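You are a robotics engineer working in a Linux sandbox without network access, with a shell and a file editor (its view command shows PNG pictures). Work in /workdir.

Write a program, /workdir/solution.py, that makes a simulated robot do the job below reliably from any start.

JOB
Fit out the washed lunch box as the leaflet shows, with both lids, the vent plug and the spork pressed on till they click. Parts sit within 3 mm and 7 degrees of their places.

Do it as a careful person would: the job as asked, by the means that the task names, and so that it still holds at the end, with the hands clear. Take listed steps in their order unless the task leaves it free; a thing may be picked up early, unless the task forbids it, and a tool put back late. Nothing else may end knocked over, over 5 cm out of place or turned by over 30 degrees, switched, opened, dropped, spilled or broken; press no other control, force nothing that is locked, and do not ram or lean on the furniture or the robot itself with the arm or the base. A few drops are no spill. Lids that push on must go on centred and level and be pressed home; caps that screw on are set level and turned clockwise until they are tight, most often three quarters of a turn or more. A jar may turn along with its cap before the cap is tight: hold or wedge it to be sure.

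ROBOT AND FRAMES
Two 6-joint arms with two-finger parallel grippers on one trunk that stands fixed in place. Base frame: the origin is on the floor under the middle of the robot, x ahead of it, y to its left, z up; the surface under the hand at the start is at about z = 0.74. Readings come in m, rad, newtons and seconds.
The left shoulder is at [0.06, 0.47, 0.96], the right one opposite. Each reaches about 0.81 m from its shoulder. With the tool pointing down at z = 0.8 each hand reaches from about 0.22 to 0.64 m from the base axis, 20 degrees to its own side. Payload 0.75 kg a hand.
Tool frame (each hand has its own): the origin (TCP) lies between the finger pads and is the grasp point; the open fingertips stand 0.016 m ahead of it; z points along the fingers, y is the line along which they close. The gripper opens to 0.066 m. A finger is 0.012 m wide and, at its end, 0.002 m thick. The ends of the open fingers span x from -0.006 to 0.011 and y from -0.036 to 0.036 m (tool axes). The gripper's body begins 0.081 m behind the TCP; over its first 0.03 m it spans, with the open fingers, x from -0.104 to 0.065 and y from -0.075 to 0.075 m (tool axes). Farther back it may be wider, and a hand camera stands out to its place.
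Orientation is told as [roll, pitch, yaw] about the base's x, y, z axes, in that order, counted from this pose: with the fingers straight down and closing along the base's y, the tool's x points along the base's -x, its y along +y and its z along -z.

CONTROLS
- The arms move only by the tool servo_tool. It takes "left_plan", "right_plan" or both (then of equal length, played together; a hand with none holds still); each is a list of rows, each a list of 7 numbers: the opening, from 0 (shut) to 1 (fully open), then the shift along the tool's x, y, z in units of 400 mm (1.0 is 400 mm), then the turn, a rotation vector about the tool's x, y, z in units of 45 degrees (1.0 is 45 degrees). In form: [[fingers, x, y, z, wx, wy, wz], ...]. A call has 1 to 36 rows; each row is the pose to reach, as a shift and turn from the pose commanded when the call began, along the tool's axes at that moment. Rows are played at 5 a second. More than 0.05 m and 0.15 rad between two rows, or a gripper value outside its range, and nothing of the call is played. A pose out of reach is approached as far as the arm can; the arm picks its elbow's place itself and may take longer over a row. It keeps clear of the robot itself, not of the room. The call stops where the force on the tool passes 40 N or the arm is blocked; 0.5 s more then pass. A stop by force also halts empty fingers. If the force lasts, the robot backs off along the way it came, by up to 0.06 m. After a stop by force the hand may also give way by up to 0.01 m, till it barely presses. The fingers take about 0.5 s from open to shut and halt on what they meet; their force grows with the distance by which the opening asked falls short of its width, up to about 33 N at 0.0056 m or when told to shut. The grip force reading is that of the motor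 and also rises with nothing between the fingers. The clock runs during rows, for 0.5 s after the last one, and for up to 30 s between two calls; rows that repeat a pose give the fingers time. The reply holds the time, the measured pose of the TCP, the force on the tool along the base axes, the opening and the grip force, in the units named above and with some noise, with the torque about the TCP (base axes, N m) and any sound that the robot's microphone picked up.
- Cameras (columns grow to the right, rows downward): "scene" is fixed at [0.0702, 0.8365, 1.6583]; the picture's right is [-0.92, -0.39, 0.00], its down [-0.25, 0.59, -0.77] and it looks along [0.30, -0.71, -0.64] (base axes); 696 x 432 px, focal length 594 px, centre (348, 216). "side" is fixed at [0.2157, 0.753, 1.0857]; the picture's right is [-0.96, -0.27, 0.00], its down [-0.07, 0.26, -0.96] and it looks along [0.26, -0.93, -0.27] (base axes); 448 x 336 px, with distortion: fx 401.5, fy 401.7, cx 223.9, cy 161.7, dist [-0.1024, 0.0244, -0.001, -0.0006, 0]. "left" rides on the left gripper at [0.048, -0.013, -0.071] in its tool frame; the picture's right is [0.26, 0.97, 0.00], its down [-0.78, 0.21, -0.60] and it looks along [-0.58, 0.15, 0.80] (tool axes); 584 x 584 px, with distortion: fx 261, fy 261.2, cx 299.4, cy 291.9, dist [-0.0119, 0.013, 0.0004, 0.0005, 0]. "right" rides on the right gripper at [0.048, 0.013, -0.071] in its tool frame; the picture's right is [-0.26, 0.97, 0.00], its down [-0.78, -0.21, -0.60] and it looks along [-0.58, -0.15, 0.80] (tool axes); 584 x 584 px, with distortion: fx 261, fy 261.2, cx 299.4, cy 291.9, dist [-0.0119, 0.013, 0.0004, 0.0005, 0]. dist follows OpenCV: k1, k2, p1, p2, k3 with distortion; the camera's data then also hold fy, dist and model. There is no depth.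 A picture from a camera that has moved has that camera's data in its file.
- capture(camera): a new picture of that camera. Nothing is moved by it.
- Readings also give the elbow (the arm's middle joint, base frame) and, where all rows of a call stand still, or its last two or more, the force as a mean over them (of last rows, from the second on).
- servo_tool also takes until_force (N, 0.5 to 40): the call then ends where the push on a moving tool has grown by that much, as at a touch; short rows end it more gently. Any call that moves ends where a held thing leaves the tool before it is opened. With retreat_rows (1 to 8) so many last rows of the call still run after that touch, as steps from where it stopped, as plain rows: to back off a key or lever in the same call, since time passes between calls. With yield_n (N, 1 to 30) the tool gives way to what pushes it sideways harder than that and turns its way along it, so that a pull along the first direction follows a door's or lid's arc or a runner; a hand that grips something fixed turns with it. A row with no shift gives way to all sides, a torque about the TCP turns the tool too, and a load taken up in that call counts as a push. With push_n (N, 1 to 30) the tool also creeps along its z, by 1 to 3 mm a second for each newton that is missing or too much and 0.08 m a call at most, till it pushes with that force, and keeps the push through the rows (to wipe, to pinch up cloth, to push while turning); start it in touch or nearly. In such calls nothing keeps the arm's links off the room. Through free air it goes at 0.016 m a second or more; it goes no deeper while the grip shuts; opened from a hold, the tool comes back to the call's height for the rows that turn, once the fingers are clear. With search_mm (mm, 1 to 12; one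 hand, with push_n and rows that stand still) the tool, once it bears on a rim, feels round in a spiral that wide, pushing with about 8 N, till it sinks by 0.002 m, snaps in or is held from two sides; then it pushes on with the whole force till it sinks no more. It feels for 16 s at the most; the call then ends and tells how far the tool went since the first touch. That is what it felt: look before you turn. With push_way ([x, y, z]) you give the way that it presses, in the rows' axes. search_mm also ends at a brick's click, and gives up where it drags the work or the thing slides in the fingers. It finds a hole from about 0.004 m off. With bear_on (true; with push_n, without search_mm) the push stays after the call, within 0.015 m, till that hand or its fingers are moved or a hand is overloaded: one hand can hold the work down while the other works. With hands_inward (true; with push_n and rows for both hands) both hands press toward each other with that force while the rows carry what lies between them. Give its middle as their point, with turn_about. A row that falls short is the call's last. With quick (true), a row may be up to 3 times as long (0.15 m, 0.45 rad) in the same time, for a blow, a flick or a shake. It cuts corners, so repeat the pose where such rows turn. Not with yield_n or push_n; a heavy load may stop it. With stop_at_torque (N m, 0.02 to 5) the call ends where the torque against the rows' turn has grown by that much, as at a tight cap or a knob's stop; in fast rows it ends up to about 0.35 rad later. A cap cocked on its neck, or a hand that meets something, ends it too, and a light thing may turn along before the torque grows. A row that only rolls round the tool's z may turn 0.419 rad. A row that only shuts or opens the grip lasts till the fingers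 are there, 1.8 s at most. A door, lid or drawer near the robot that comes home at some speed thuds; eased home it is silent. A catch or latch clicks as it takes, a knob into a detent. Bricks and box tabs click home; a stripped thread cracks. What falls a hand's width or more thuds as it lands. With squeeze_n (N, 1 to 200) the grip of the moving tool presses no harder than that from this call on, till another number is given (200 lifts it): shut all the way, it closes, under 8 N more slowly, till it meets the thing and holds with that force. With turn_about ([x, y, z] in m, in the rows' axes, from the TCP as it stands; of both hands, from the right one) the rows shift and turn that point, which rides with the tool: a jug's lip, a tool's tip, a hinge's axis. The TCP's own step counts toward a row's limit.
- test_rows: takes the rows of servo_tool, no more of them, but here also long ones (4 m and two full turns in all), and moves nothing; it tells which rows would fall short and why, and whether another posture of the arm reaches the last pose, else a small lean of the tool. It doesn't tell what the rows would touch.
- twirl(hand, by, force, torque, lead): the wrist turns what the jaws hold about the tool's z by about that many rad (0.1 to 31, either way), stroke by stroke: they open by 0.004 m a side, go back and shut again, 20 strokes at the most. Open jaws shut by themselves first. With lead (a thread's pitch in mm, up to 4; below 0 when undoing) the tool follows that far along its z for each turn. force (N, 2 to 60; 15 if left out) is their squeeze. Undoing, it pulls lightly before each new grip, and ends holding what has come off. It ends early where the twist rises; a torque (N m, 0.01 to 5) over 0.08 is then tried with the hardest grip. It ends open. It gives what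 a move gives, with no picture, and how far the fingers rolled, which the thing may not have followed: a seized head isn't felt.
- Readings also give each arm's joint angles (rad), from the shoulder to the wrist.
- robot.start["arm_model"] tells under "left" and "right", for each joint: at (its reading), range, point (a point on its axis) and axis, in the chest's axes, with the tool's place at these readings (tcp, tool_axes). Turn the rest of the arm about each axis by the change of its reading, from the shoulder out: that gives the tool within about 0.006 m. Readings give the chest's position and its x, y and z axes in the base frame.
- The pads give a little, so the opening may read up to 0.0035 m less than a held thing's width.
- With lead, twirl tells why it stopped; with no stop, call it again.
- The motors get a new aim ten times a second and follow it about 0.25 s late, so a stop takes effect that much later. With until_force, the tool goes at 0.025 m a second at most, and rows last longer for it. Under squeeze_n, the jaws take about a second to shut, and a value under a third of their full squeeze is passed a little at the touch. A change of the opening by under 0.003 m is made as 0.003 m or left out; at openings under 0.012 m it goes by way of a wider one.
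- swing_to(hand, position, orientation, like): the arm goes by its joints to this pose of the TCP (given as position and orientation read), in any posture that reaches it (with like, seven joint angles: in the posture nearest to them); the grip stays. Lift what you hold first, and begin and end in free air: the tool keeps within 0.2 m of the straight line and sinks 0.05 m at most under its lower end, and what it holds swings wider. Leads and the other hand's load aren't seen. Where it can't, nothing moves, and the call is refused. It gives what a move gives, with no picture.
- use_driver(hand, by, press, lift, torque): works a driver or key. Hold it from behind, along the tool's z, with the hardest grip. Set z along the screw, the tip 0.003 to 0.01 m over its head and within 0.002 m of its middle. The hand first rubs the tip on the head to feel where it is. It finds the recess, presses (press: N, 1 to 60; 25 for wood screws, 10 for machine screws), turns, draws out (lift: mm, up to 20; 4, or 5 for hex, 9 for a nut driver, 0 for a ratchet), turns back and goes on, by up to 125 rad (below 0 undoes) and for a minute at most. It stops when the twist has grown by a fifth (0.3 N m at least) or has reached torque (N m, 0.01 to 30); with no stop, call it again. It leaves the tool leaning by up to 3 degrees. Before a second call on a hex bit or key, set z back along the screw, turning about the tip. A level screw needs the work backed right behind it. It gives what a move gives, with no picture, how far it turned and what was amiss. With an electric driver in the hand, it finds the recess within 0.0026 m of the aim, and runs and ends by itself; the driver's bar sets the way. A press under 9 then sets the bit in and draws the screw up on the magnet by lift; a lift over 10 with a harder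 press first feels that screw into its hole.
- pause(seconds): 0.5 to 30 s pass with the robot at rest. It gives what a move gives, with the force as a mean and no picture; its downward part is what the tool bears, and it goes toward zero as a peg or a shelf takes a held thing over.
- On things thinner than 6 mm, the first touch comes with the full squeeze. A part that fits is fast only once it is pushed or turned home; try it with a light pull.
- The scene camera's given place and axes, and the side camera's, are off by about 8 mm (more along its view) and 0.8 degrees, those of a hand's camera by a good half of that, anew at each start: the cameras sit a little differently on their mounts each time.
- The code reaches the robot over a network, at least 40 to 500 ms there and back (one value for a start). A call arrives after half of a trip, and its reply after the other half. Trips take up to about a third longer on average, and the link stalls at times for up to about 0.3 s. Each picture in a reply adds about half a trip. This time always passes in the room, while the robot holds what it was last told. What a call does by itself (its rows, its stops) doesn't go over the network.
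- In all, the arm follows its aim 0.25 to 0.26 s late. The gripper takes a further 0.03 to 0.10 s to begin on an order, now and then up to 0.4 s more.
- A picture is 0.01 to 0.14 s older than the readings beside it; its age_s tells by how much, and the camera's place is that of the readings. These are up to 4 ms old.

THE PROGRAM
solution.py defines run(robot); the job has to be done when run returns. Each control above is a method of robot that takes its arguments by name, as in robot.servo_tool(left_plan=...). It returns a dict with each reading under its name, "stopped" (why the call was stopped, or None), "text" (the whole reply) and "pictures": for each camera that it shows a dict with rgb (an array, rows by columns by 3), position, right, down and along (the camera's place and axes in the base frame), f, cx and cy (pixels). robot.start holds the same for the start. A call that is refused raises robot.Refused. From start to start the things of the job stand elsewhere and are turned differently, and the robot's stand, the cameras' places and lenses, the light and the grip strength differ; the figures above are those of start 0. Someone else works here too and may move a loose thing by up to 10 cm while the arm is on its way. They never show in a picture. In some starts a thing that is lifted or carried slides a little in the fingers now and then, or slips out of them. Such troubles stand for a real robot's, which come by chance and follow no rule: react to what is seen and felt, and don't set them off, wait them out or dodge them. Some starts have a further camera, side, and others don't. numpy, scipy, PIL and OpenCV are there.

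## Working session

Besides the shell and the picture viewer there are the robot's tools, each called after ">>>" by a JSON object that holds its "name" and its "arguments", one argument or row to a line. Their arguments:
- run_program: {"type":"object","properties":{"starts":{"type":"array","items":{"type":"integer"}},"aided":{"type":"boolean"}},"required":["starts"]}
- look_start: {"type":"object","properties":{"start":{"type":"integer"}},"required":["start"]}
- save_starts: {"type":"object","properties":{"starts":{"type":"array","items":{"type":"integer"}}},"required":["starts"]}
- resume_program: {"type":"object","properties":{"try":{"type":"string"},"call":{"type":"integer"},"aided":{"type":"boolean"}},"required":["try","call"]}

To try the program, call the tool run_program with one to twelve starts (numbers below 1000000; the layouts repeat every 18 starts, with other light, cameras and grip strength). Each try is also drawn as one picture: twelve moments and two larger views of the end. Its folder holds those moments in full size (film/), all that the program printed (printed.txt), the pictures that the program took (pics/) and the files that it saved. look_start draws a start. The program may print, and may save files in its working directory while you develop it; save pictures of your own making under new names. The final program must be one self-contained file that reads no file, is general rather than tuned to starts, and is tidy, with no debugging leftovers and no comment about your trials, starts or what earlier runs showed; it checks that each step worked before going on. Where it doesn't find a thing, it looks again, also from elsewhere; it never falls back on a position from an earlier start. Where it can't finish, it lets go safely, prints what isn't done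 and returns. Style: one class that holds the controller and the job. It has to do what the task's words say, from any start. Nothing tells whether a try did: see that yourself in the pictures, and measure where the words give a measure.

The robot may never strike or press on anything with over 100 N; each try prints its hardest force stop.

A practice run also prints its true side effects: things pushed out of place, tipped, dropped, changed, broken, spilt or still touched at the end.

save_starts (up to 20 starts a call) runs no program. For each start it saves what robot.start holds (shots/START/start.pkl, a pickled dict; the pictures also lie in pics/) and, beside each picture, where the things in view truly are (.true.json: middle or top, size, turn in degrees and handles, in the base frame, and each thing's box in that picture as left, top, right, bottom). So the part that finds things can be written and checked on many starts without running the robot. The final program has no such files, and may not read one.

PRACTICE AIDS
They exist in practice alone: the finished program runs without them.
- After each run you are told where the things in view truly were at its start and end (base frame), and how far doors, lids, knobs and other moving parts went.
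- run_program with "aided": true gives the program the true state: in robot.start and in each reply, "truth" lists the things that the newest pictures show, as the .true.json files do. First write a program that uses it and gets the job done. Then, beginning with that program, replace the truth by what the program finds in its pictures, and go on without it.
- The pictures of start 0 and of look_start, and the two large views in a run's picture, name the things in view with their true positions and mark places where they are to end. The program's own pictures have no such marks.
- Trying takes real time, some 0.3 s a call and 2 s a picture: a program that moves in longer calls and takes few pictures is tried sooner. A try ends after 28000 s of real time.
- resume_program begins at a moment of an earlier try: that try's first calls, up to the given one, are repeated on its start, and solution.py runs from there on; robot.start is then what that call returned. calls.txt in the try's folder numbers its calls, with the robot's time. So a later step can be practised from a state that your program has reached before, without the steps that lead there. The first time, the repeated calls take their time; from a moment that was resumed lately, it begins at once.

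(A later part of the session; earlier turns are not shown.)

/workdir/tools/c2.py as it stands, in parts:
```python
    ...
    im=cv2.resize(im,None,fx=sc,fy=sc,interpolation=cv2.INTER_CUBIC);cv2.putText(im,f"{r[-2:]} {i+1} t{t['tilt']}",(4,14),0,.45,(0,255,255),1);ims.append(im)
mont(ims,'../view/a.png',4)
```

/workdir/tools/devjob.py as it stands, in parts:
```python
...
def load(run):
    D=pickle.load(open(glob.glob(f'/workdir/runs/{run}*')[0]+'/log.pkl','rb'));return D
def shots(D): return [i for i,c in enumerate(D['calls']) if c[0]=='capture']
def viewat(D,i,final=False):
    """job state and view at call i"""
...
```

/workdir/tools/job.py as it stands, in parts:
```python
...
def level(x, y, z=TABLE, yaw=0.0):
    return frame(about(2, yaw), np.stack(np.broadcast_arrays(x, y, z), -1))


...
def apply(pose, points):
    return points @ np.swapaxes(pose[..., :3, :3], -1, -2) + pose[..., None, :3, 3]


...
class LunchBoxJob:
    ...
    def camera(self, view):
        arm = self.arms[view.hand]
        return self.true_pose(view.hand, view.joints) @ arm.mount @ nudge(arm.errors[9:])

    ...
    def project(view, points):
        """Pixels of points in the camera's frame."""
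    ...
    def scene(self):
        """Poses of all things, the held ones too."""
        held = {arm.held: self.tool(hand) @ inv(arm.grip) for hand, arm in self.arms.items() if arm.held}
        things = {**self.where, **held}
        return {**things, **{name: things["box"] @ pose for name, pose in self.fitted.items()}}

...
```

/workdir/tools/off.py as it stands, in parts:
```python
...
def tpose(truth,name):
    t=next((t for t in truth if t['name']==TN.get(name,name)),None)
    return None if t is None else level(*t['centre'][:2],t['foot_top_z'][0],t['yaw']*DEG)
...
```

>>> {"name": "resume_program", "arguments": {
  "try": "055_start4",
  "call": 326,
  "aided": true
}}

```text
start 4: the program ran to its end; ended at 703 s after 136 calls; force stops 0; side effects: none; picture: runs/056_start4/film.png
truly, at the start (base frame, m): lunch box middle [0.463, -0.058, 0.77], turned -36.0 degrees; dressing pot middle [0.452, 0.288, 0.76], turned -3.0 degrees; long divider middle [0.556, 0.185, 0.774], turned -83.0 degrees; short divider middle [0.516, 0.18, 0.774], turned -83.0 degrees; ice pack middle [0.316, 0.262, 0.751], turned 156.0 degrees; dressing pot lid middle [0.359, 0.153, 0.746], turned 75.0 degrees; lunch box lid middle [0.644, -0.345, 0.757], turned 79.0 degrees; vent plug middle [0.293, -0.068, 0.75], turned -57.0 degrees; spork middle [0.43, -0.305, 0.757], turned -65.0 degrees; spork rest middle [0.428, -0.3, 0.746], turned -65.0 degrees; peg rack middle [0.537, 0.183, 0.755], turned -83.0 degrees
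truly, at the end (base frame, m): lunch box middle [0.356, 0.041, 0.77], turned 0.0 degrees; dressing pot middle [0.399, 0.224, 0.76], turned -24.0 degrees; long divider middle [0.556, 0.185, 0.774], turned -83.0 degrees; short divider middle [0.516, 0.18, 0.774], turned -83.0 degrees; ice pack middle [0.318, 0.263, 0.751], turned 154.0 degrees; dressing pot lid middle [0.341, 0.18, 0.746], turned 83.0 degrees; lunch box lid middle [0.644, -0.345, 0.757], turned 79.0 degrees; vent plug middle [0.531, -0.136, 0.75], turned -68.0 degrees; spork middle [0.465, -0.257, 0.745], turned -80.0 degrees; spork rest middle [0.427, -0.301, 0.746], turned -66.0 degrees; leaflet middle [0.781, 0.025, 0.873], turned -97.0 degrees; juice jug middle [0.37, 0.556, 0.774], turned -90.0 degrees; peg rack middle [0.537, 0.183, 0.755], turned -83.0 degrees; dust cover middle [0.545, 0.575, 0.778], turned -90.0 degrees; juicer motor base middle [0.48, 0.775, 0.779], turned -90.0 degrees
Setback: plug the plug slipped out of the fingers
```

>>> {"name": "resume_program", "arguments": {
  "try": "055_start12",
  "call": 311,
  "aided": true
}}

```text
start 12: the program ran to its end; ended at 534 s after 53 calls; force stops 0; side effects: none; picture: runs/057_start12/film.png
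truly, at the start (base frame, m): lunch box middle [0.422, -0.107, 0.77], turned 175.0 degrees; dressing pot middle [0.558, 0.024, 0.76], turned 113.0 degrees; long divider middle [0.456, 0.06, 0.774], turned -90.0 degrees; short divider middle [0.415, 0.059, 0.774], turned -90.0 degrees; ice pack middle [0.475, 0.194, 0.751], turned -23.0 degrees; dressing pot lid middle [0.336, 0.211, 0.746], turned -113.0 degrees; lunch box lid middle [0.627, -0.385, 0.757], turned 146.0 degrees; vent plug middle [0.308, -0.269, 0.75], turned -108.0 degrees; spork middle [0.414, -0.262, 0.757], turned -67.0 degrees; peg rack middle [0.437, 0.06, 0.755], turned -90.0 degrees; spork rest middle [0.412, -0.257, 0.746], turned -67.0 degrees; leaflet middle [0.785, -0.013, 0.873], turned -99.0 degrees
truly, at the end (base frame, m): lunch box middle [0.318, 0.036, 0.77], turned -91.0 degrees; dressing pot middle [0.576, 0.002, 0.759], turned 82.0 degrees; long divider middle [0.456, 0.059, 0.774], turned -90.0 degrees; short divider middle [0.415, 0.059, 0.774], turned -90.0 degrees; ice pack middle [0.457, 0.175, 0.751], turned -25.0 degrees; dressing pot lid middle [0.385, 0.176, 0.746], turned -112.0 degrees; lunch box lid middle [0.627, -0.385, 0.757], turned 146.0 degrees; vent plug middle [0.364, -0.202, 0.75], turned 134.0 degrees; spork middle [0.354, -0.328, 0.745], turned -38.0 degrees; spork rest middle [0.411, -0.257, 0.746], turned -67.0 degrees; peg rack middle [0.437, 0.058, 0.755], turned -90.0 degrees; juice jug middle [0.37, 0.556, 0.774], turned -90.0 degrees; dust cover middle [0.545, 0.575, 0.778], turned -90.0 degrees; leaflet middle [0.785, -0.013, 0.873], turned -99.0 degrees
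```

```bash
cd /workdir; for r in 056_start4 057_start12; do echo "## $r"; grep -E "Setback|=====|study|STOPPED|closed|NOW|Error|grip " runs/$r/full.txt | cut -c1-190; done
```

```text
## 056_start4
[338] study plug [338.7 -52.8 749.4] [(120, 178, 180, 2, [0.84, 0.76, 0.97]), (119, 178, 180, 2, [0.84, 0.75, 0.97]), (84, 10, 0, 7, [0.8, 0.74, 0.73]), (83, 11, 0, 7, [0.77, 0.7, 0.77])]
NOW {'centre': [0.346, -0.051, 0.75], 'yaw': -98.0, 'tilt': 180, 'foot_top_z': [0.74, 0.76]} 180.0
[338] ===== aside plug right 8.59 [ 411.3 -195.   750. ] 90.0 40.0
[351] closed 18.5 [ 1.7  0.  -1.5] -0.06 33.4
[353] grip plug 32 0.78 [ 0.2 -0.6  1.2  0.4  0.3  0.5] -0.46 
[355] grip plug 39 0.95 [-0.4  0.1 -0.4  0.1 -0.2  0. ] 0.75 
[380] study plug [ 421.  -198.1  751. ] [(140, 90, 90, 0, [0.96, 0.89, 0.9]), (139, 90, 90, 0, [0.96, 0.89, 0.9]), (66, 151, 151, 1, [0.58, 0.61, 0.7]), (62, 143, 143, 1, [0.42, 0.7, 0.69])]
NOW {'centre': [0.428, -0.196, 0.75], 'yaw': -120.0, 'tilt': 90, 'foot_top_z': [0.74, 0.76]} 90.0
[380] ===== aside plug right 7.46 [ 520. -140.  740.] 0.0 130.0
[396] closed 18.5 [ 0.9  0.  -2. ] -0.58 32.9
[398] grip plug 41 0.93 [-0.1 -0.3 -1.2 -0.  -1.2 -0. ] 0.17 
[400] grip plug 41 0.93 [ 0.   0.  -0.1  0.  -0.1 -0.1] 0.1 
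[403] STOPPED stopped in row 3 (right hand): the held thing left the tool; the commanded pose is now the measured one
Setback: plug the plug slipped out of the fingers
NOW {'centre': [0.56, -0.276, 0.757], 'yaw': 20.0, 'tilt': 93, 'foot_top_z': [0.743, 0.771]}
[416] study plug [ 552.  -276.9  749.5] [(144, 90, 90, 1, [0.96, 0.92, 0.93]), (140, 90, 90, 1, [0.93, 0.87, 0.97]), (71, 137, 137, 4, [0.96, 0.65, 0.41]), (63, 139, 139, 3, [0.96, 0.56, 0.3
NOW {'centre': [0.56, -0.277, 0.75], 'yaw': 13.0, 'tilt': 90, 'foot_top_z': [0.737, 0.763]} 90.0
[416] ===== aside plug right 8.05 [ 520. -140.  740.] 0.0 130.0
[430] closed 18.5 [ 0.3 -0.  -1.7] -0.18 32.9
[432] grip plug 44 0.96 [ 0.7 -0.2 -0.7  0.1 -1.1 -0.2] 0.1 
[434] grip plug 41 0.89 [ 0.  -0.1 -0.1  0.   0.  -0. ] 0.11 
[460] study plug [ 523.3 -137.9  752.6] [(136, 0, 0, 2, [0.93, 0.96, 0.91]), (133, 1, 0, 2, [0.91, 0.96, 0.88]), (108, 177, 180, 6, [0.88, 0.96, 0.7]), (108, 177, 180, 6, [0.87, 0.96, 0.71])
NOW {'centre': [0.531, -0.136, 0.75], 'yaw': -68.0, 'tilt': 0, 'foot_top_z': [0.74, 0.76]} 0.1080936940460301
## 057_start12
[321] study plug [ 321.4 -262.8  752. ] [(144, 54, 54, 1, [0.96, 0.92, 0.95]), (141, 54, 54, 0, [0.96, 0.89, 0.95]), (93, 130, 130, 0, [0.47, 0.81, 0.85]), (92, 130, 130, 0, [0.43, 0.82, 0.8
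NOW {'centre': [0.325, -0.264, 0.749], 'yaw': 140.0, 'tilt': 57, 'foot_top_z': [0.735, 0.763]} 53.8290326721878
[321] ===== aside plug right 3.17 [ 360. -200.  740.] 0.0 140.0
[334] closed 18.5 [-2.2 -0.  -0.7] -0.52 32.7
[336] grip plug 40 0.95 [ 0.1 -0.3 -0.3  0.3 -0.6  0.3] 0.09 
[338] grip plug 40 0.95 [0.  0.2 0.1 0.  0.  0. ] -0.13 
[362] study plug [ 361.1 -198.5  754. ] [(132, 1, 0, 1, [0.95, 0.96, 0.94]), (131, 2, 0, 0, [0.93, 0.96, 0.93]), (128, 1, 0, 1, [0.93, 0.96, 0.91]), (60, 125, 125, 2, [0.33, 0.8, 0.61])]
NOW {'centre': [0.364, -0.202, 0.75], 'yaw': 134.0, 'tilt': 0, 'foot_top_z': [0.74, 0.76]} 0.08150366857403776
```

```bash
cd /workdir/tools; cat > c3.py <<'E'
from devjob import *
D=load('055_start2');ims=[]
for c in (343,321):
    i=max(k for k in shots(D) if k<c);J,v,tr=viewat(D,i)
    r=[t for t in tr if t['name']=='spork rest'][0];print(r)
    s=[t for t in tr if t['name']=='spork'][0]
    G=J.scene()['spork']@inv(tpose(tr,'spork')) if c==343 else np.eye(4)
    P=G@level(r['centre'][0],r['centre'][1],TABLE+.012,r['yaw']*DEG)
    x,y=np.meshgrid(np.arange(-80,80,.2),np.arange(-40,40,.2));pts=np.stack([x,y,0*x],-1).reshape(-1,3)*MM
    px=J.project(v,apply(inv(J.camera(v))@P,pts)).reshape(x.shape+(2,)).astype(np.float32)
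    im=np.clip(cv2.remap(v.image,px[...,0],px[...,1],cv2.INTER_CUBIC),0,255).astype(np.uint8)[...,::-1].copy()
    for k in range(-70,80,10): cv2.line(im,(400+5*k,0),(400+5*k,12),(0,255,255),1);cv2.putText(im,str(k),(390+5*k,24),0,.35,(0,255,255),1)
    for k in range(-30,40,10): cv2.line(im,(0,200+5*k),(12,200+5*k),(0,255,255),1)
    ims.append(im)
cv2.imwrite('../view/a.png',np.vstack(ims))
E
python c3.py
```

```text
{'name': 'spork rest', 'centre': [0.427, -0.265, 0.746], 'size': [0.092, 0.044, 0.012], 'yaw': -69.0, 'tilt': 0, 'foot_top_z': [0.74, 0.752]}
{'name': 'spork rest', 'centre': [0.425, -0.266, 0.746], 'size': [0.092, 0.044, 0.012], 'yaw': -71.0, 'tilt': 0, 'foot_top_z': [0.74, 0.752]}
```

View /workdir/view/a.png

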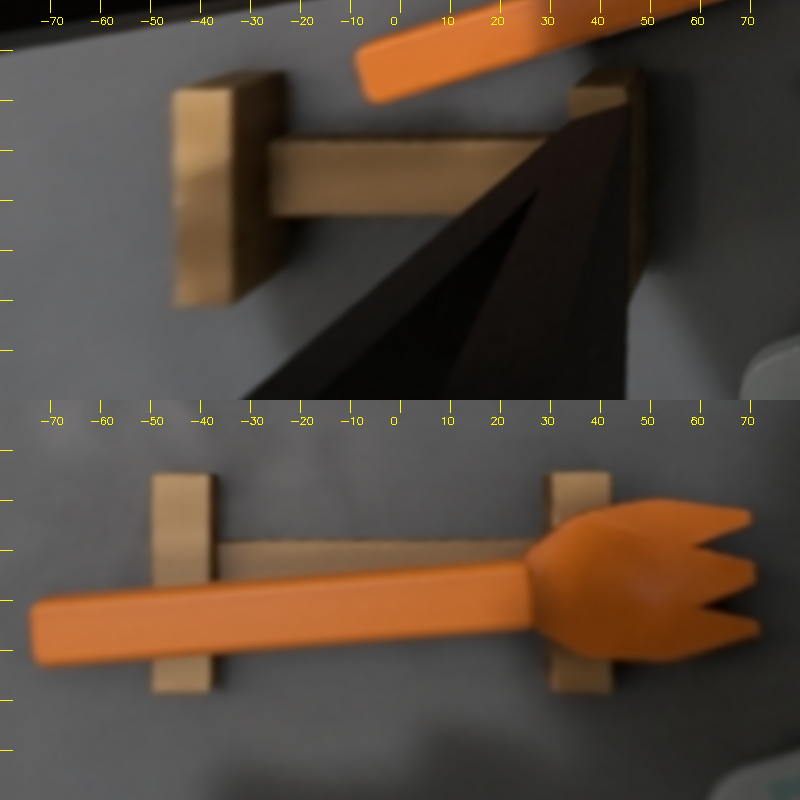

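```bash
cd /workdir; ls; wc -l src/*.py; ls tools | tail -80 | tr '\n' ' '
```

```text
pics
runs
shots
solution.py
src
src_ctx10
src_ctx11
src_ctx8
src_ctx9
start0
tools
view
   227 src/a_head.py
    33 src/b2_const.py
   123 src/b_shapes.py
   506 src/c_core.py
   312 src/d_survey.py
   317 src/e_plan.py
   418 src/f_hand.py
   146 src/g_job.py
  2082 total
g3.py g4.py g5.py g6.py h1.py h2.py h3.py job.py job_043.py k1.py lags.pkl lay.py lay2.py lf.sh lg.sh m1.py m2.pkl m2.py m3.py meas.py mont.py o1.py o2.py o3.py o4.py o5.py o6.py off.py p1.py p2.py plan.py ring.pkl s1.py show.py showh.py showlog.py slips.py slips2.py stub.py stub_div.py stub_drop.py stub_fix.py stub_res.py t1.py t10.py t11.py t12.py t13.py t14.py t15.py t16.py t17.py t18.py t19.py t2.py t20.py t3.py t30.py t31.py t32.py t33.py t34.py t35.py t36.py t37.py t38.py t4.py t5.py t6.py t7.py t8.py t9.py v1.py v2.py v3.py v4.py v5.py v6.py v7.py vis.py 
```

```bash
cd /workdir; cat src/a_head.py src/b_shapes.py src/b2_const.py
```

```text
"""Fit out the lunch box as its leaflet shows.

Poses are 4 x 4 matrices in metres. The shapes of the things are given in millimetres, in frames
at the middle of their undersides. The hand cameras fit these shapes to the pictures; the same
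fits tell how far the arms truly are from their readings.
"""
from copy import copy
from types import SimpleNamespace

import cv2
import numpy as np
from numpy.linalg import inv, norm
from scipy.optimize import least_squares
from scipy.spatial.distance import cdist

MM = 0.001
DEG = np.pi / 180
TABLE = 0.74
HANDS = ("left", "right")

# ---------------------------------------------------------------- geometry


def turn(vector):
    """Rotation matrices of rotation vectors."""
    vector = np.asarray(vector, float)
    angle = norm(vector, axis=-1)[..., None, None]
    cross = np.cross(np.eye(3), vector[..., None, :])
    return (np.eye(3) + np.sinc(angle / np.pi) * cross
            + 0.5 * np.sinc(angle / (2 * np.pi)) ** 2 * cross @ cross)


def turn_of(matrix):
    """Rotation vector of a rotation by less than half a turn."""
    axis = 0.5 * (matrix[[2, 0, 1], [1, 2, 0]] - matrix[[1, 2, 0], [2, 0, 1]])
    return axis / np.sinc(np.arctan2(norm(axis), 0.5 * (np.trace(matrix) - 1)) / np.pi)


def about(axis, angle):
    """Rotation about the x (0), y (1) or z (2) axis."""
    return turn(np.multiply.outer(angle, np.eye(3)[axis]))


def frame(rotation=np.eye(3), position=(0, 0, 0)):
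    shape = np.broadcast_shapes(np.shape(rotation)[:-2], np.shape(position)[:-1])
    pose = np.zeros(shape + (4, 4))
    pose[..., :3, :3], pose[..., :3, 3], pose[..., 3, 3] = rotation, position, 1
    return pose


def level(x, y, z=TABLE, yaw=0.0):
    return frame(about(2, yaw), np.stack(np.broadcast_arrays(x, y, z), -1))


def nudge(step):
    """Pose of a shift and a rotation vector."""
    return frame(turn(step[3:]), step[:3])


def step_of(pose):
    return np.r_[pose[:3, 3], turn_of(pose[:3, :3])]


def raised(pose, height):
    return frame(position=(0, 0, height)) @ pose


def apply(pose, points):
    return points @ np.swapaxes(pose[..., :3, :3], -1, -2) + pose[..., None, :3, 3]


def yaw_of(pose):
    return np.arctan2(pose[..., 1, 0], pose[..., 0, 0])


def lean_of(pose):
    return np.arccos(np.clip(pose[..., 2, 2], -1, 1))


def flatten(pose, z=None):
    return level(pose[0, 3], pose[1, 3], pose[2, 3] if z is None else z, yaw_of(pose))


def wrap(angle):
    return (angle + np.pi) % (2 * np.pi) - np.pi


def ramp(value, low, high):
    return np.clip((value - low) / (high - low), 0, 1)


# ---------------------------------------------------------------- arms

SHOULDER = {"left": np.array([0.06, 0.47, 0.96]), "right": np.array([0.06, -0.47, 0.96])}
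UPPER_ARM, UPPER_BEND, FOREARM, WRIST_TO_TOOL = np.hypot(0.3, 0.06), np.arctan2(0.06, 0.3), 0.3, 0.1997
JOINT_LOW = np.array([-1.6, -1.1, 0.42, -1.7, 0.25, -2.75])
JOINT_HIGH = np.array([1.6, 1.195, 3.0, 1.7, 2.1, 2.75])
STIFFNESS = np.array([80.0, 390, 320, 45, 105, 50])
CORRECTION = np.array([4, 0.01, 0.01, 5, 6, 10]) / 1000
DOWN = np.diag([-1.0, 1, -1])
FULL_OPENING = 0.066
PAD = np.array([0.0034, 0, 0.016])      # middle of the fingertips in the tool frame


def tool_pose(hand, joints):
    """Waist, shoulder, elbow, forearm roll, wrist pitch and tool roll to the tool's pose."""
    q = np.moveaxis(joints, -1, 0)
    waist = about(2, q[0])
    forearm = waist @ about(1, q[1] + q[2])
    tool = forearm @ about(2, q[3]) @ about(1, q[4]) @ about(2, q[5])
    upper = waist @ about(1, q[1] + UPPER_BEND)
    return frame(tool, SHOULDER[hand] + UPPER_ARM * upper[..., 2] + FOREARM * forearm[..., 2]
                 + WRIST_TO_TOOL * tool[..., 2])


def joints_of(hand, pose):
    """Inverse of tool_pose; out of reach the elbow comes out nearly straight."""
    x, y, z = np.moveaxis(pose[..., :3, 3] - WRIST_TO_TOOL * pose[..., :3, 2] - SHOULDER[hand], -1, 0)
    bend = (x * x + y * y + z * z - UPPER_ARM ** 2 - FOREARM ** 2) / (2 * UPPER_ARM * FOREARM)
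    waist, elbow = np.arctan2(y, x), np.arccos(np.clip(bend, -1, 0.98))
    shoulder = (np.arctan2(np.hypot(x, y), z)
                - np.arctan2(FOREARM * np.sin(elbow), UPPER_ARM + FOREARM * np.cos(elbow)))
    wrist = about(1, -shoulder - elbow) @ about(2, -waist) @ pose[..., :3, :3]
    return np.stack([waist, shoulder - UPPER_BEND, elbow + UPPER_BEND,
                     np.arctan2(wrist[..., 1, 2], wrist[..., 0, 2]), lean_of(wrist),
                     np.arctan2(wrist[..., 2, 1], -wrist[..., 2, 0])], -1)


def jacobian(hand, joints, point):
    """Shift of a point of the tool, and its turn, by each joint."""
    pose, moved = tool_pose(hand, joints), tool_pose(hand, joints + 1e-6 * np.eye(6))
    return np.array([np.r_[(each - pose)[:3] @ np.r_[point, 1], turn_of(each[:3, :3] @ pose[:3, :3].T)]
                     for each in moved]).T / 1e-6


def pointing(yaw, lean=0.0, toward=0.0):
    """Tool down and turned by yaw, with the fingertips then leant toward an azimuth."""
    return about(2, toward) @ about(1, -lean) @ about(2, yaw - toward) @ DOWN


def finger(opening, side, part):
    """Corners of a finger's tapered end, or of its root, in the tool frame."""
    sections = {"end": ((16, -1.6, 8.3, 0, 1.8), (-24, -15.4, 16.6, 3.6, 18.4)),
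                "shank": ((-24, -15.4, 16.6, 1, 18.4), (-45, -21, 22, 1, 26)),
                "root": ((-33, 10, 19, 0, 21), (-40, 10, 25, 0, 23), (-47, -21, 28, 0, 26),
                         (-62, -21, 28, 0, 34))}[part]
    return np.array([(x * MM, side * (opening / 2 + y * MM), z * MM) for z, x0, x1, y0, y1 in sections
                     for x in (x0, x1) for y in (y0, y1)])


def grid(x, y, z):
    return np.stack(np.meshgrid(x, y, z), -1).reshape(-1, 3) * MM


GRIPPER_BODY = np.vstack([grid(np.linspace(-104, 65, 10), np.linspace(-75, 75, 9), -81),
                          grid((45, 65), (-30, -10, 10, 30), -60), grid((-104, 65), (-75, 0, 75), (-111, -135))])


def gripper(opening):
    """Points on the gripper's underside, and how much room each needs."""
    corners = np.array([finger(opening, side, part) for side in (-1, 1) for part in ("end", "shank")])
    points = np.linspace(corners[:, :4], corners[:, 4:], 7)
    points = np.linspace(points[..., :2, :], points[..., 2:, :], 3).reshape(-1, 3)
    return np.vstack([points, GRIPPER_BODY]), np.r_[np.zeros(len(points)), np.full(len(GRIPPER_BODY), 0.008)]


def gap_between(giver, taker):
    """How far two grippers at these poses stay apart when one passes a divider to the other."""
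    (first, first_room), (second, second_room) = gripper(0.044), gripper(0.034)
    return (cdist(apply(giver, first), apply(taker, second)) - first_room[:, None] - second_room).min()


# ---------------------------------------------------------------- shapes

# hue, its tolerance (degrees), and the saturations between which a pixel comes to count
COLOURS = {"teal": (180, 18, 0.1, 0.5), "pale teal": (176, 26, 0.09, 0.2),
           "green": (72, 16, 0.4, 0.6), "yellow": (44, 7.5, 0.55, 0.7),
           "blue": (215, 14, 0.25, 0.45), "red": (5, 9, 0.35, 0.55),
           "orange": (24, 9, 0.5, 0.66), "wood": (31, 9, 0.25, 0.4), "pink": (343, 12, 0.17, 0.32)}


def circle(radius, z, x=0, y=0):
    angle = np.linspace(0, 2 * np.pi, 40, endpoint=False)
    return np.c_[x + radius * np.cos(angle), y + radius * np.sin(angle), np.full(40, z)] * MM


def rounded(half_x, half_y, radius, z, x=0, y=0):
    angle = (np.arange(4)[:, None] + np.linspace(0, 1, 5)).ravel() * np.pi / 2
    corner = np.repeat([(1, 1), (-1, 1), (-1, -1), (1, -1)], 5, 0) * (half_x - radius, half_y - radius)
    return np.c_[corner + radius * np.c_[np.cos(angle), np.sin(angle)] + (x, y), np.full(20, z)] * MM


def pillow(half_x, half_y, radius, low, high, x=0):
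    """A block with all its edges rounded."""
    return np.vstack([rounded(half_x - radius * (1 - c), half_y - radius * (1 - c), radius * c, z, x)
                      for c, s in ((1, 0), (0.87, 0.5), (0.5, 0.87), (0.02, 1))
                      for z in (low + radius * (1 - s), high - radius * (1 - s))])


def block(x, y, z):
    """Corners of a block from its ranges."""
    return np.array([(a, b, c) for a in x for b in y for c in z], float) * MM


def lump(colour, *points):
    """A convex piece, seen by its outline."""
    return SimpleNamespace(colour=colour, points=np.vstack(points), inner=False, facing=1)


def inlay(colour, *points):
    """A convex piece that is seen within the thing's outline."""
    return SimpleNamespace(colour=colour, points=np.vstack(points), inner=True, facing=1)


def hole(colour, *points):
    """An opening, seen by the colour round it."""
    return SimpleNamespace(colour=colour, points=np.vstack(points), inner=True, facing=-1)


def shape(pieces, solids, symmetry, glass=()):
    """Solids are blocks that hide and obstruct, glass only obstructs; symmetry is the least turn
    that changes nothing."""
    bounds = np.array([(solid.min(0), solid.max(0)) for solid in (*solids, *glass)])
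    turns = frame(about(2, np.arange(0, 360, symmetry or 15) * DEG))
    return SimpleNamespace(pieces=pieces, solids=bounds, opaque=bounds[:len(solids)], symmetry=symmetry, turns=turns,
                           size=bounds[:, 1].max(0) - bounds[:, 0].min(0))


def divider(colour, half, *ribs):
    plate = block((-half, half), (-1.5, 1.5), (0, 36))
    tab = np.vstack([block((-17, 17), (-1.5, 1.5), (36,)), block((-13, 13), (-1.5, 1.5), (48,))])
    return shape([lump(colour, piece) for piece in (plate, tab, *ribs)], [plate, tab, *ribs],
                 360 if ribs else 180)


SHAPES = {
    "box": shape(
        [lump("teal", rounded(93, 59, 9.8, 60), rounded(93, 59, 9.5, 4.8)),
         hole("teal", circle(23.2, 11.8, 49, -29), circle(23.2, 4, 49, -29))],
        [block((-93, 93), y, (0, 60)) for y in ((-59, -56.5), (56.5, 59))]
        + [block(x, (-59, 59), (0, 60)) for x in ((-93, -90.5), (90.5, 93))]
        + [block((2, 14), y, (0, 45)) for y in ((-57, -50), (50, 57))] + [block((84, 91), (-6, 6), (0, 45))], 360),
    "pot": shape([lump("white", circle(19, 40)), hole("white", circle(16, 40))],
                 [block((-19, 19), (-19, 19), (0, 40))], 0),
    "pot lid": shape([lump("red", circle(22.5, 0), circle(22.5, 12))],
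                     [block((-21, 21), (-21, 21), (0, 12))], 0),
    "long divider": divider("green", 55.5, block((-4.5, 4.5), (-7.5, -1.5), (0, 36))),
    "short divider": divider("yellow", 39.5),
    "ice pack": shape([lump("blue", pillow(21, 47, 4, 0, 22))], [block((-21, 21), (-47, 47), (0, 22))], 180),
    "lid": shape(
        [lump("teal", rounded(36, 6.9, 3.5, 11.5), pillow(36, 6.9, 3.7, 26, 34)),
         lump("teal", circle(10, 10, 0, 36), circle(10, 18.4, 0, 36))]
        + [lump("teal", block((x - 4.9, x + 4.9), (-36 + 7.6 * side, -36 + 10 * side), (10, 16.2)))
           for x in (-48, 8) for side in (-1, 1)]
        + [lump("teal", block((71.2 * side, 74 * side), (-43, -29), (10, 16))) for side in (-1, 1)]
        + [lump("pale teal", block((-80, 80), (51.1 * side, 55.6 * side), (5.8,))) for side in (-1, 1)]
        + [lump("pale teal", block((85.1 * side, 89.6 * side), (-46, 46), (5.8,))) for side in (-1, 1)],
        [block((-36, 36), (-7, 7), (10, 34)), block((-7, 7), (29, 43), (10, 18))], 360,
        glass=[block((-95, 95), (-61, 61), (6, 10))]),
    "plug": shape([lump("pink", circle(10, 8.7), circle(10, 20)), lump("pink", circle(3.5, 0), circle(5.5, 2), circle(5.5, 9))],
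                  [block((-10, 10), (-10, 10), (9, 20))], 0),
    "spork": shape(
        [lump("orange", pillow(48.3, 6.4, 3.1, 4.8, 11.5, -21.7)),
         lump("orange", *(block((x,), (-y, y), z) for x, y, z in (
             (24.3, 6.5, (0, 7.3)), (38, 14.6, (1,)), (51, 15.9, (3.5,)), (70, 12.2, (2.5,)))))],
        [block((-70, 25), (-6.4, 6.4), (5, 11)), block((25, 70), (-16, 16), (0, 6))], 360),
    "rack": shape([lump("wood", block((-62, 62), (-45, 45), (0, 10)))],
                  [block((-62, 62), (-45, 45), (0, 10))], 180,
                  glass=[block((x - 9, x + 9), (y - 8, y + 8), (10, 30)) for x in (-30, 30) for y in (-22, 22)]),
}
RING_TOP = [inlay("grey", circle(23.2, 11.8, 49, -29)), hole("grey", circle(20.9, 11.8, 49, -29))]
VEILED_BOX = [lump("tint", SHAPES["box"].pieces[0].points)]


def pinches(*spots, most=45):
    """Tool poses that pinch a thing at (x, y, z), closing across a yaw, with every lean up to the most."""
    leans = np.arange(-most, most + 1, 5) * DEG
    return np.concatenate([frame(pointing(yaw * DEG, leans, yaw * DEG), np.array(spot) * MM)
                           for *spot, yaw in spots]) @ frame(position=(0, 0, 0.003) - PAD)


def handling(width, gap, release, *spots, most=45):
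    """How wide a thing is at its grips, and how much wider the fingers open to take it and to let it go."""
    return SimpleNamespace(width=width * MM, gap=gap * MM, release=release * MM, sink=0,
                           grips=pinches(*spots, most=most))


def by_the_edges(*places):
    """Grips across the height of a divider that lies on either face, at these places along it.
    The fingers sink on till they touch what it lies on."""
    how = handling(36, 12, 8, (0, 0, 3, 0), (0, 0, 3, 180), most=35)
    how.sink = 6 * MM
    how.grips = np.concatenate([frame(about(0, face * DEG), np.array((side * x, 0, 18)) * MM) @ how.grips
                                for x in places for side in (-1, 1) for face in (-90, 90)])
    return how


HANDLING = {
    "box": handling(2.5, 16, 9, *((x, y, 44, yaw) for x in (-40, -16, 34) for y in (-57.8, 57.8) for yaw in (0, 180)),
                    *((x, y, 44, yaw) for x, y in ((-91.8, 0), (91.8, 26)) for yaw in (-90, 90))),
    "pot": handling(38, 16, 8, (0, 0, 26, 0)),
    "pot lid": handling(45, 14, 8, (0, 0, 5.5, 0)),
    "long divider": handling(9, 16, 8, (0, -3, 27, 0), (0, -3, 27, 180)),
    "short divider": handling(3, 16, 9, (0, 0, 35, 0)),
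    "ice pack": handling(42, 14, 5, (0, 0, 12, 90)),
    "lid": handling(14, 16, 10, (0, 0, 18, 0), (0, 0, 18, 180)),
    "plug": handling(20, 16, 8, (0, 0, 14, 0)),
    "spork": handling(13, 14, 8, (-14, 0, 6.5, 0), (-14, 0, 6.5, 180)),
}
# for the parts that can fall over
RIGHTING = {"long divider": by_the_edges(30, 44), "short divider": by_the_edges(28),
            "plug": handling(20, 16, 8, (0, 0, 13, 90), most=145)}


def resting(name, tilt):
    """A part tipped about its x axis, with its middle over the origin and its lowest point at that height."""
    corners = apply(frame(about(0, tilt)), np.vstack([piece.points for piece in SHAPES[name].pieces]))
    return frame(about(0, tilt), (0, -(corners[:, 1].max() + corners[:, 1].min()) / 2, -corners[:, 2].min()))


def seat(host, x, y, z, yaw, stops, within, skew=0, drop=0, clicks=False):
    """A part's place in its host; the heights above it at which it is lined up, and under which it
    has entered. A part as long as its gap passes the rim skewed. One for whose grip there is no room
    is let go in its guides, and drops."""
    return SimpleNamespace(host=host, pose=level(x * MM, y * MM, z * MM, yaw * DEG), stops=np.array(stops) * MM,
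                           within=within * MM, skew=skew * DEG, drop=drop * MM, clicks=clicks)


def presses(x, top, every):
    """Tool poses, every so many degrees round, whose fingertips first touch a part's top at x."""
    tools = pinches(*((x, 0, top, yaw) for yaw in range(90, 450, every)))
    return tools @ frame(position=np.outer(np.sign(tools[:, 2, 0].round(3)), (5 * MM, 0, 0)) - (0, 0, 3 * MM))


# in the leaflet's order
SEATS = {
    "pot": seat("box", 49, -29, 4, 0, (66, 16), 6.5),
    "pot lid": seat("pot", 0, 0, 32, 0, (35, 16), 4, clicks=True),
    "long divider": seat("box", 8, 0, 4, 90, (64, 51), 18, skew=16, drop=9),
    "short divider": seat("box", 50, 0, 4, 0, (64, 52), 22, skew=20, drop=13),
    "ice pack": seat("box", -43, 0, 4, 0, (66, 18), 4),
    "lid": seat("box", 0, 0, 54.5, 0, (45, 14), 4, clicks=True),
    "plug": seat("lid", 0, 36, 10, 0, (30, 14), 7.2, clicks=True),
    "spork": seat("lid", 0, -36, 10, 0, (30, 15), 5, clicks=True),
}
PRESSING = {name: presses(x, top, every) for name, x, top, every in (
    ("pot lid", 0, 12, 30), ("long divider", 0, 48, 180), ("short divider", 0, 48, 180),
    ("lid", 0, 34, 30), ("plug", 0, 20, 30), ("spork", -14, 11.5, 90))}
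DIVIDERS = ("long divider", "short divider")
SMALL_PARTS = ("pot", "pot lid", "ice pack", "plug")
ROW_UNITS = np.array([0.4] * 3 + [np.pi / 4] * 3)
MOUNT_SPREAD = np.array([3 * MM, 3 * MM, 7 * MM, 0.4 * DEG, 0.4 * DEG, 0.4 * DEG])
MOUNT_FLOOR = np.array([0.3 * MM, 0.3 * MM, 0.4 * MM, 0.12 * DEG, 0.12 * DEG, 0.12 * DEG])
ERROR_SPREAD = np.r_[np.array([1.2, 0.4, 0.4, 4, 2.5, 0.8]) * DEG, 6 * MM, 6 * MM, 4 * MM, MOUNT_SPREAD]
SIGHTING_FLOOR = np.array([0.4 * MM, 0.4 * MM, 0.4 * MM, 0.15 * DEG, 0.15 * DEG, 0.15 * DEG])
STANDING = np.array([10 * MM, 10 * MM, 0.7 * MM, 0.3 * DEG, 0.3 * DEG, 10 * DEG])
LOOSE = np.array([20 * MM, 20 * MM, 20 * MM, 5 * DEG, 5 * DEG, 10 * DEG])

FEET = {"long divider": (0.01,), "short divider": (0.01,), "spork": (0.012, 0)}
WORKSPACE = np.array([(0.2, -0.62), (0.74, 0.48)])
CALIBRATION_VIEWS = ((0, 10, 0.2), (-80, 20, 0.2), (-140, 10, 0.24), (140, 25, 0.24), (70, 10, 0.2), (0, 35, 0.22))
LOW_VIEWS = np.array([frame(pointing(yaw, 40 * DEG, yaw), about(2, yaw) @ (-back, 0, height))
                      for yaw in np.arange(0, 360, 20) * DEG for back, height in ((0.03, 0.045), (0.06, 0.08))])
SAFE_HEIGHT = 0.9
UPRIGHT = np.eye(3)
MEETINGS = np.array([frame(about(2, yaw * DEG) @ about(0, tilt * DEG), (x, y, 0.92))
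                     for x in (0.28, 0.34, 0.4) for y in (-0.06, 0, 0.06)
                     for yaw in range(0, 360, 15) for tilt in (-54, -45, -36, 36, 45, 54)])
STAND_EDGE = np.array([0.185, 0.865])       # x and z of the upper front edge
LEAFLET_WIDTH, LEAFLET_SLOPE = 0.42, 0.4
PARKED = {hand: frame(pointing(0), (0.36, SHOULDER[hand][1], 1.02)) for hand in HANDS}
LIFT = 0.03
DRAG = 0.06
ROOM = {"rack": 0.012, "lid": 0.012, "long divider": 0.012, "short divider": 0.012}
BLEEDING = 0.3
UNMOVED = np.array([1.5 * MM, 1.5 * MM, 0.7 * MM, 0.3 * DEG, 0.3 * DEG, 1 * DEG])
IN_HAND = np.array([0.4 * MM, 0.3 * MM, 0.3 * MM, 0.3 * DEG, 0.3 * DEG, 0.3 * DEG])
GUIDED = np.array([0.7 * MM, 0.4 * MM, 1.0 * MM, 0.7 * DEG, 1.5 * DEG, 0.3 * DEG])
SEATED = np.array([1.5 * MM, 1.5 * MM, 0.5 * MM, 0.2 * DEG, 0.2 * DEG, 2 * DEG])
PICKED = np.array([1.2 * MM, 0.6 * MM, 0.8 * MM, 0.6 * DEG, 0.7 * DEG, 0.7 * DEG])
SLIPPED = np.array([1.0 * MM, 0.3 * MM, 1.0 * MM, 0.1 * DEG, 0.7 * DEG, 0.1 * DEG])
PASSED = np.array([2 * MM, 2 * MM, 2 * MM, 0.4 * DEG, 0.4 * DEG, 0.4 * DEG])
ROW6 = np.array([MM] * 3 + [DEG] * 3)  #dev
```

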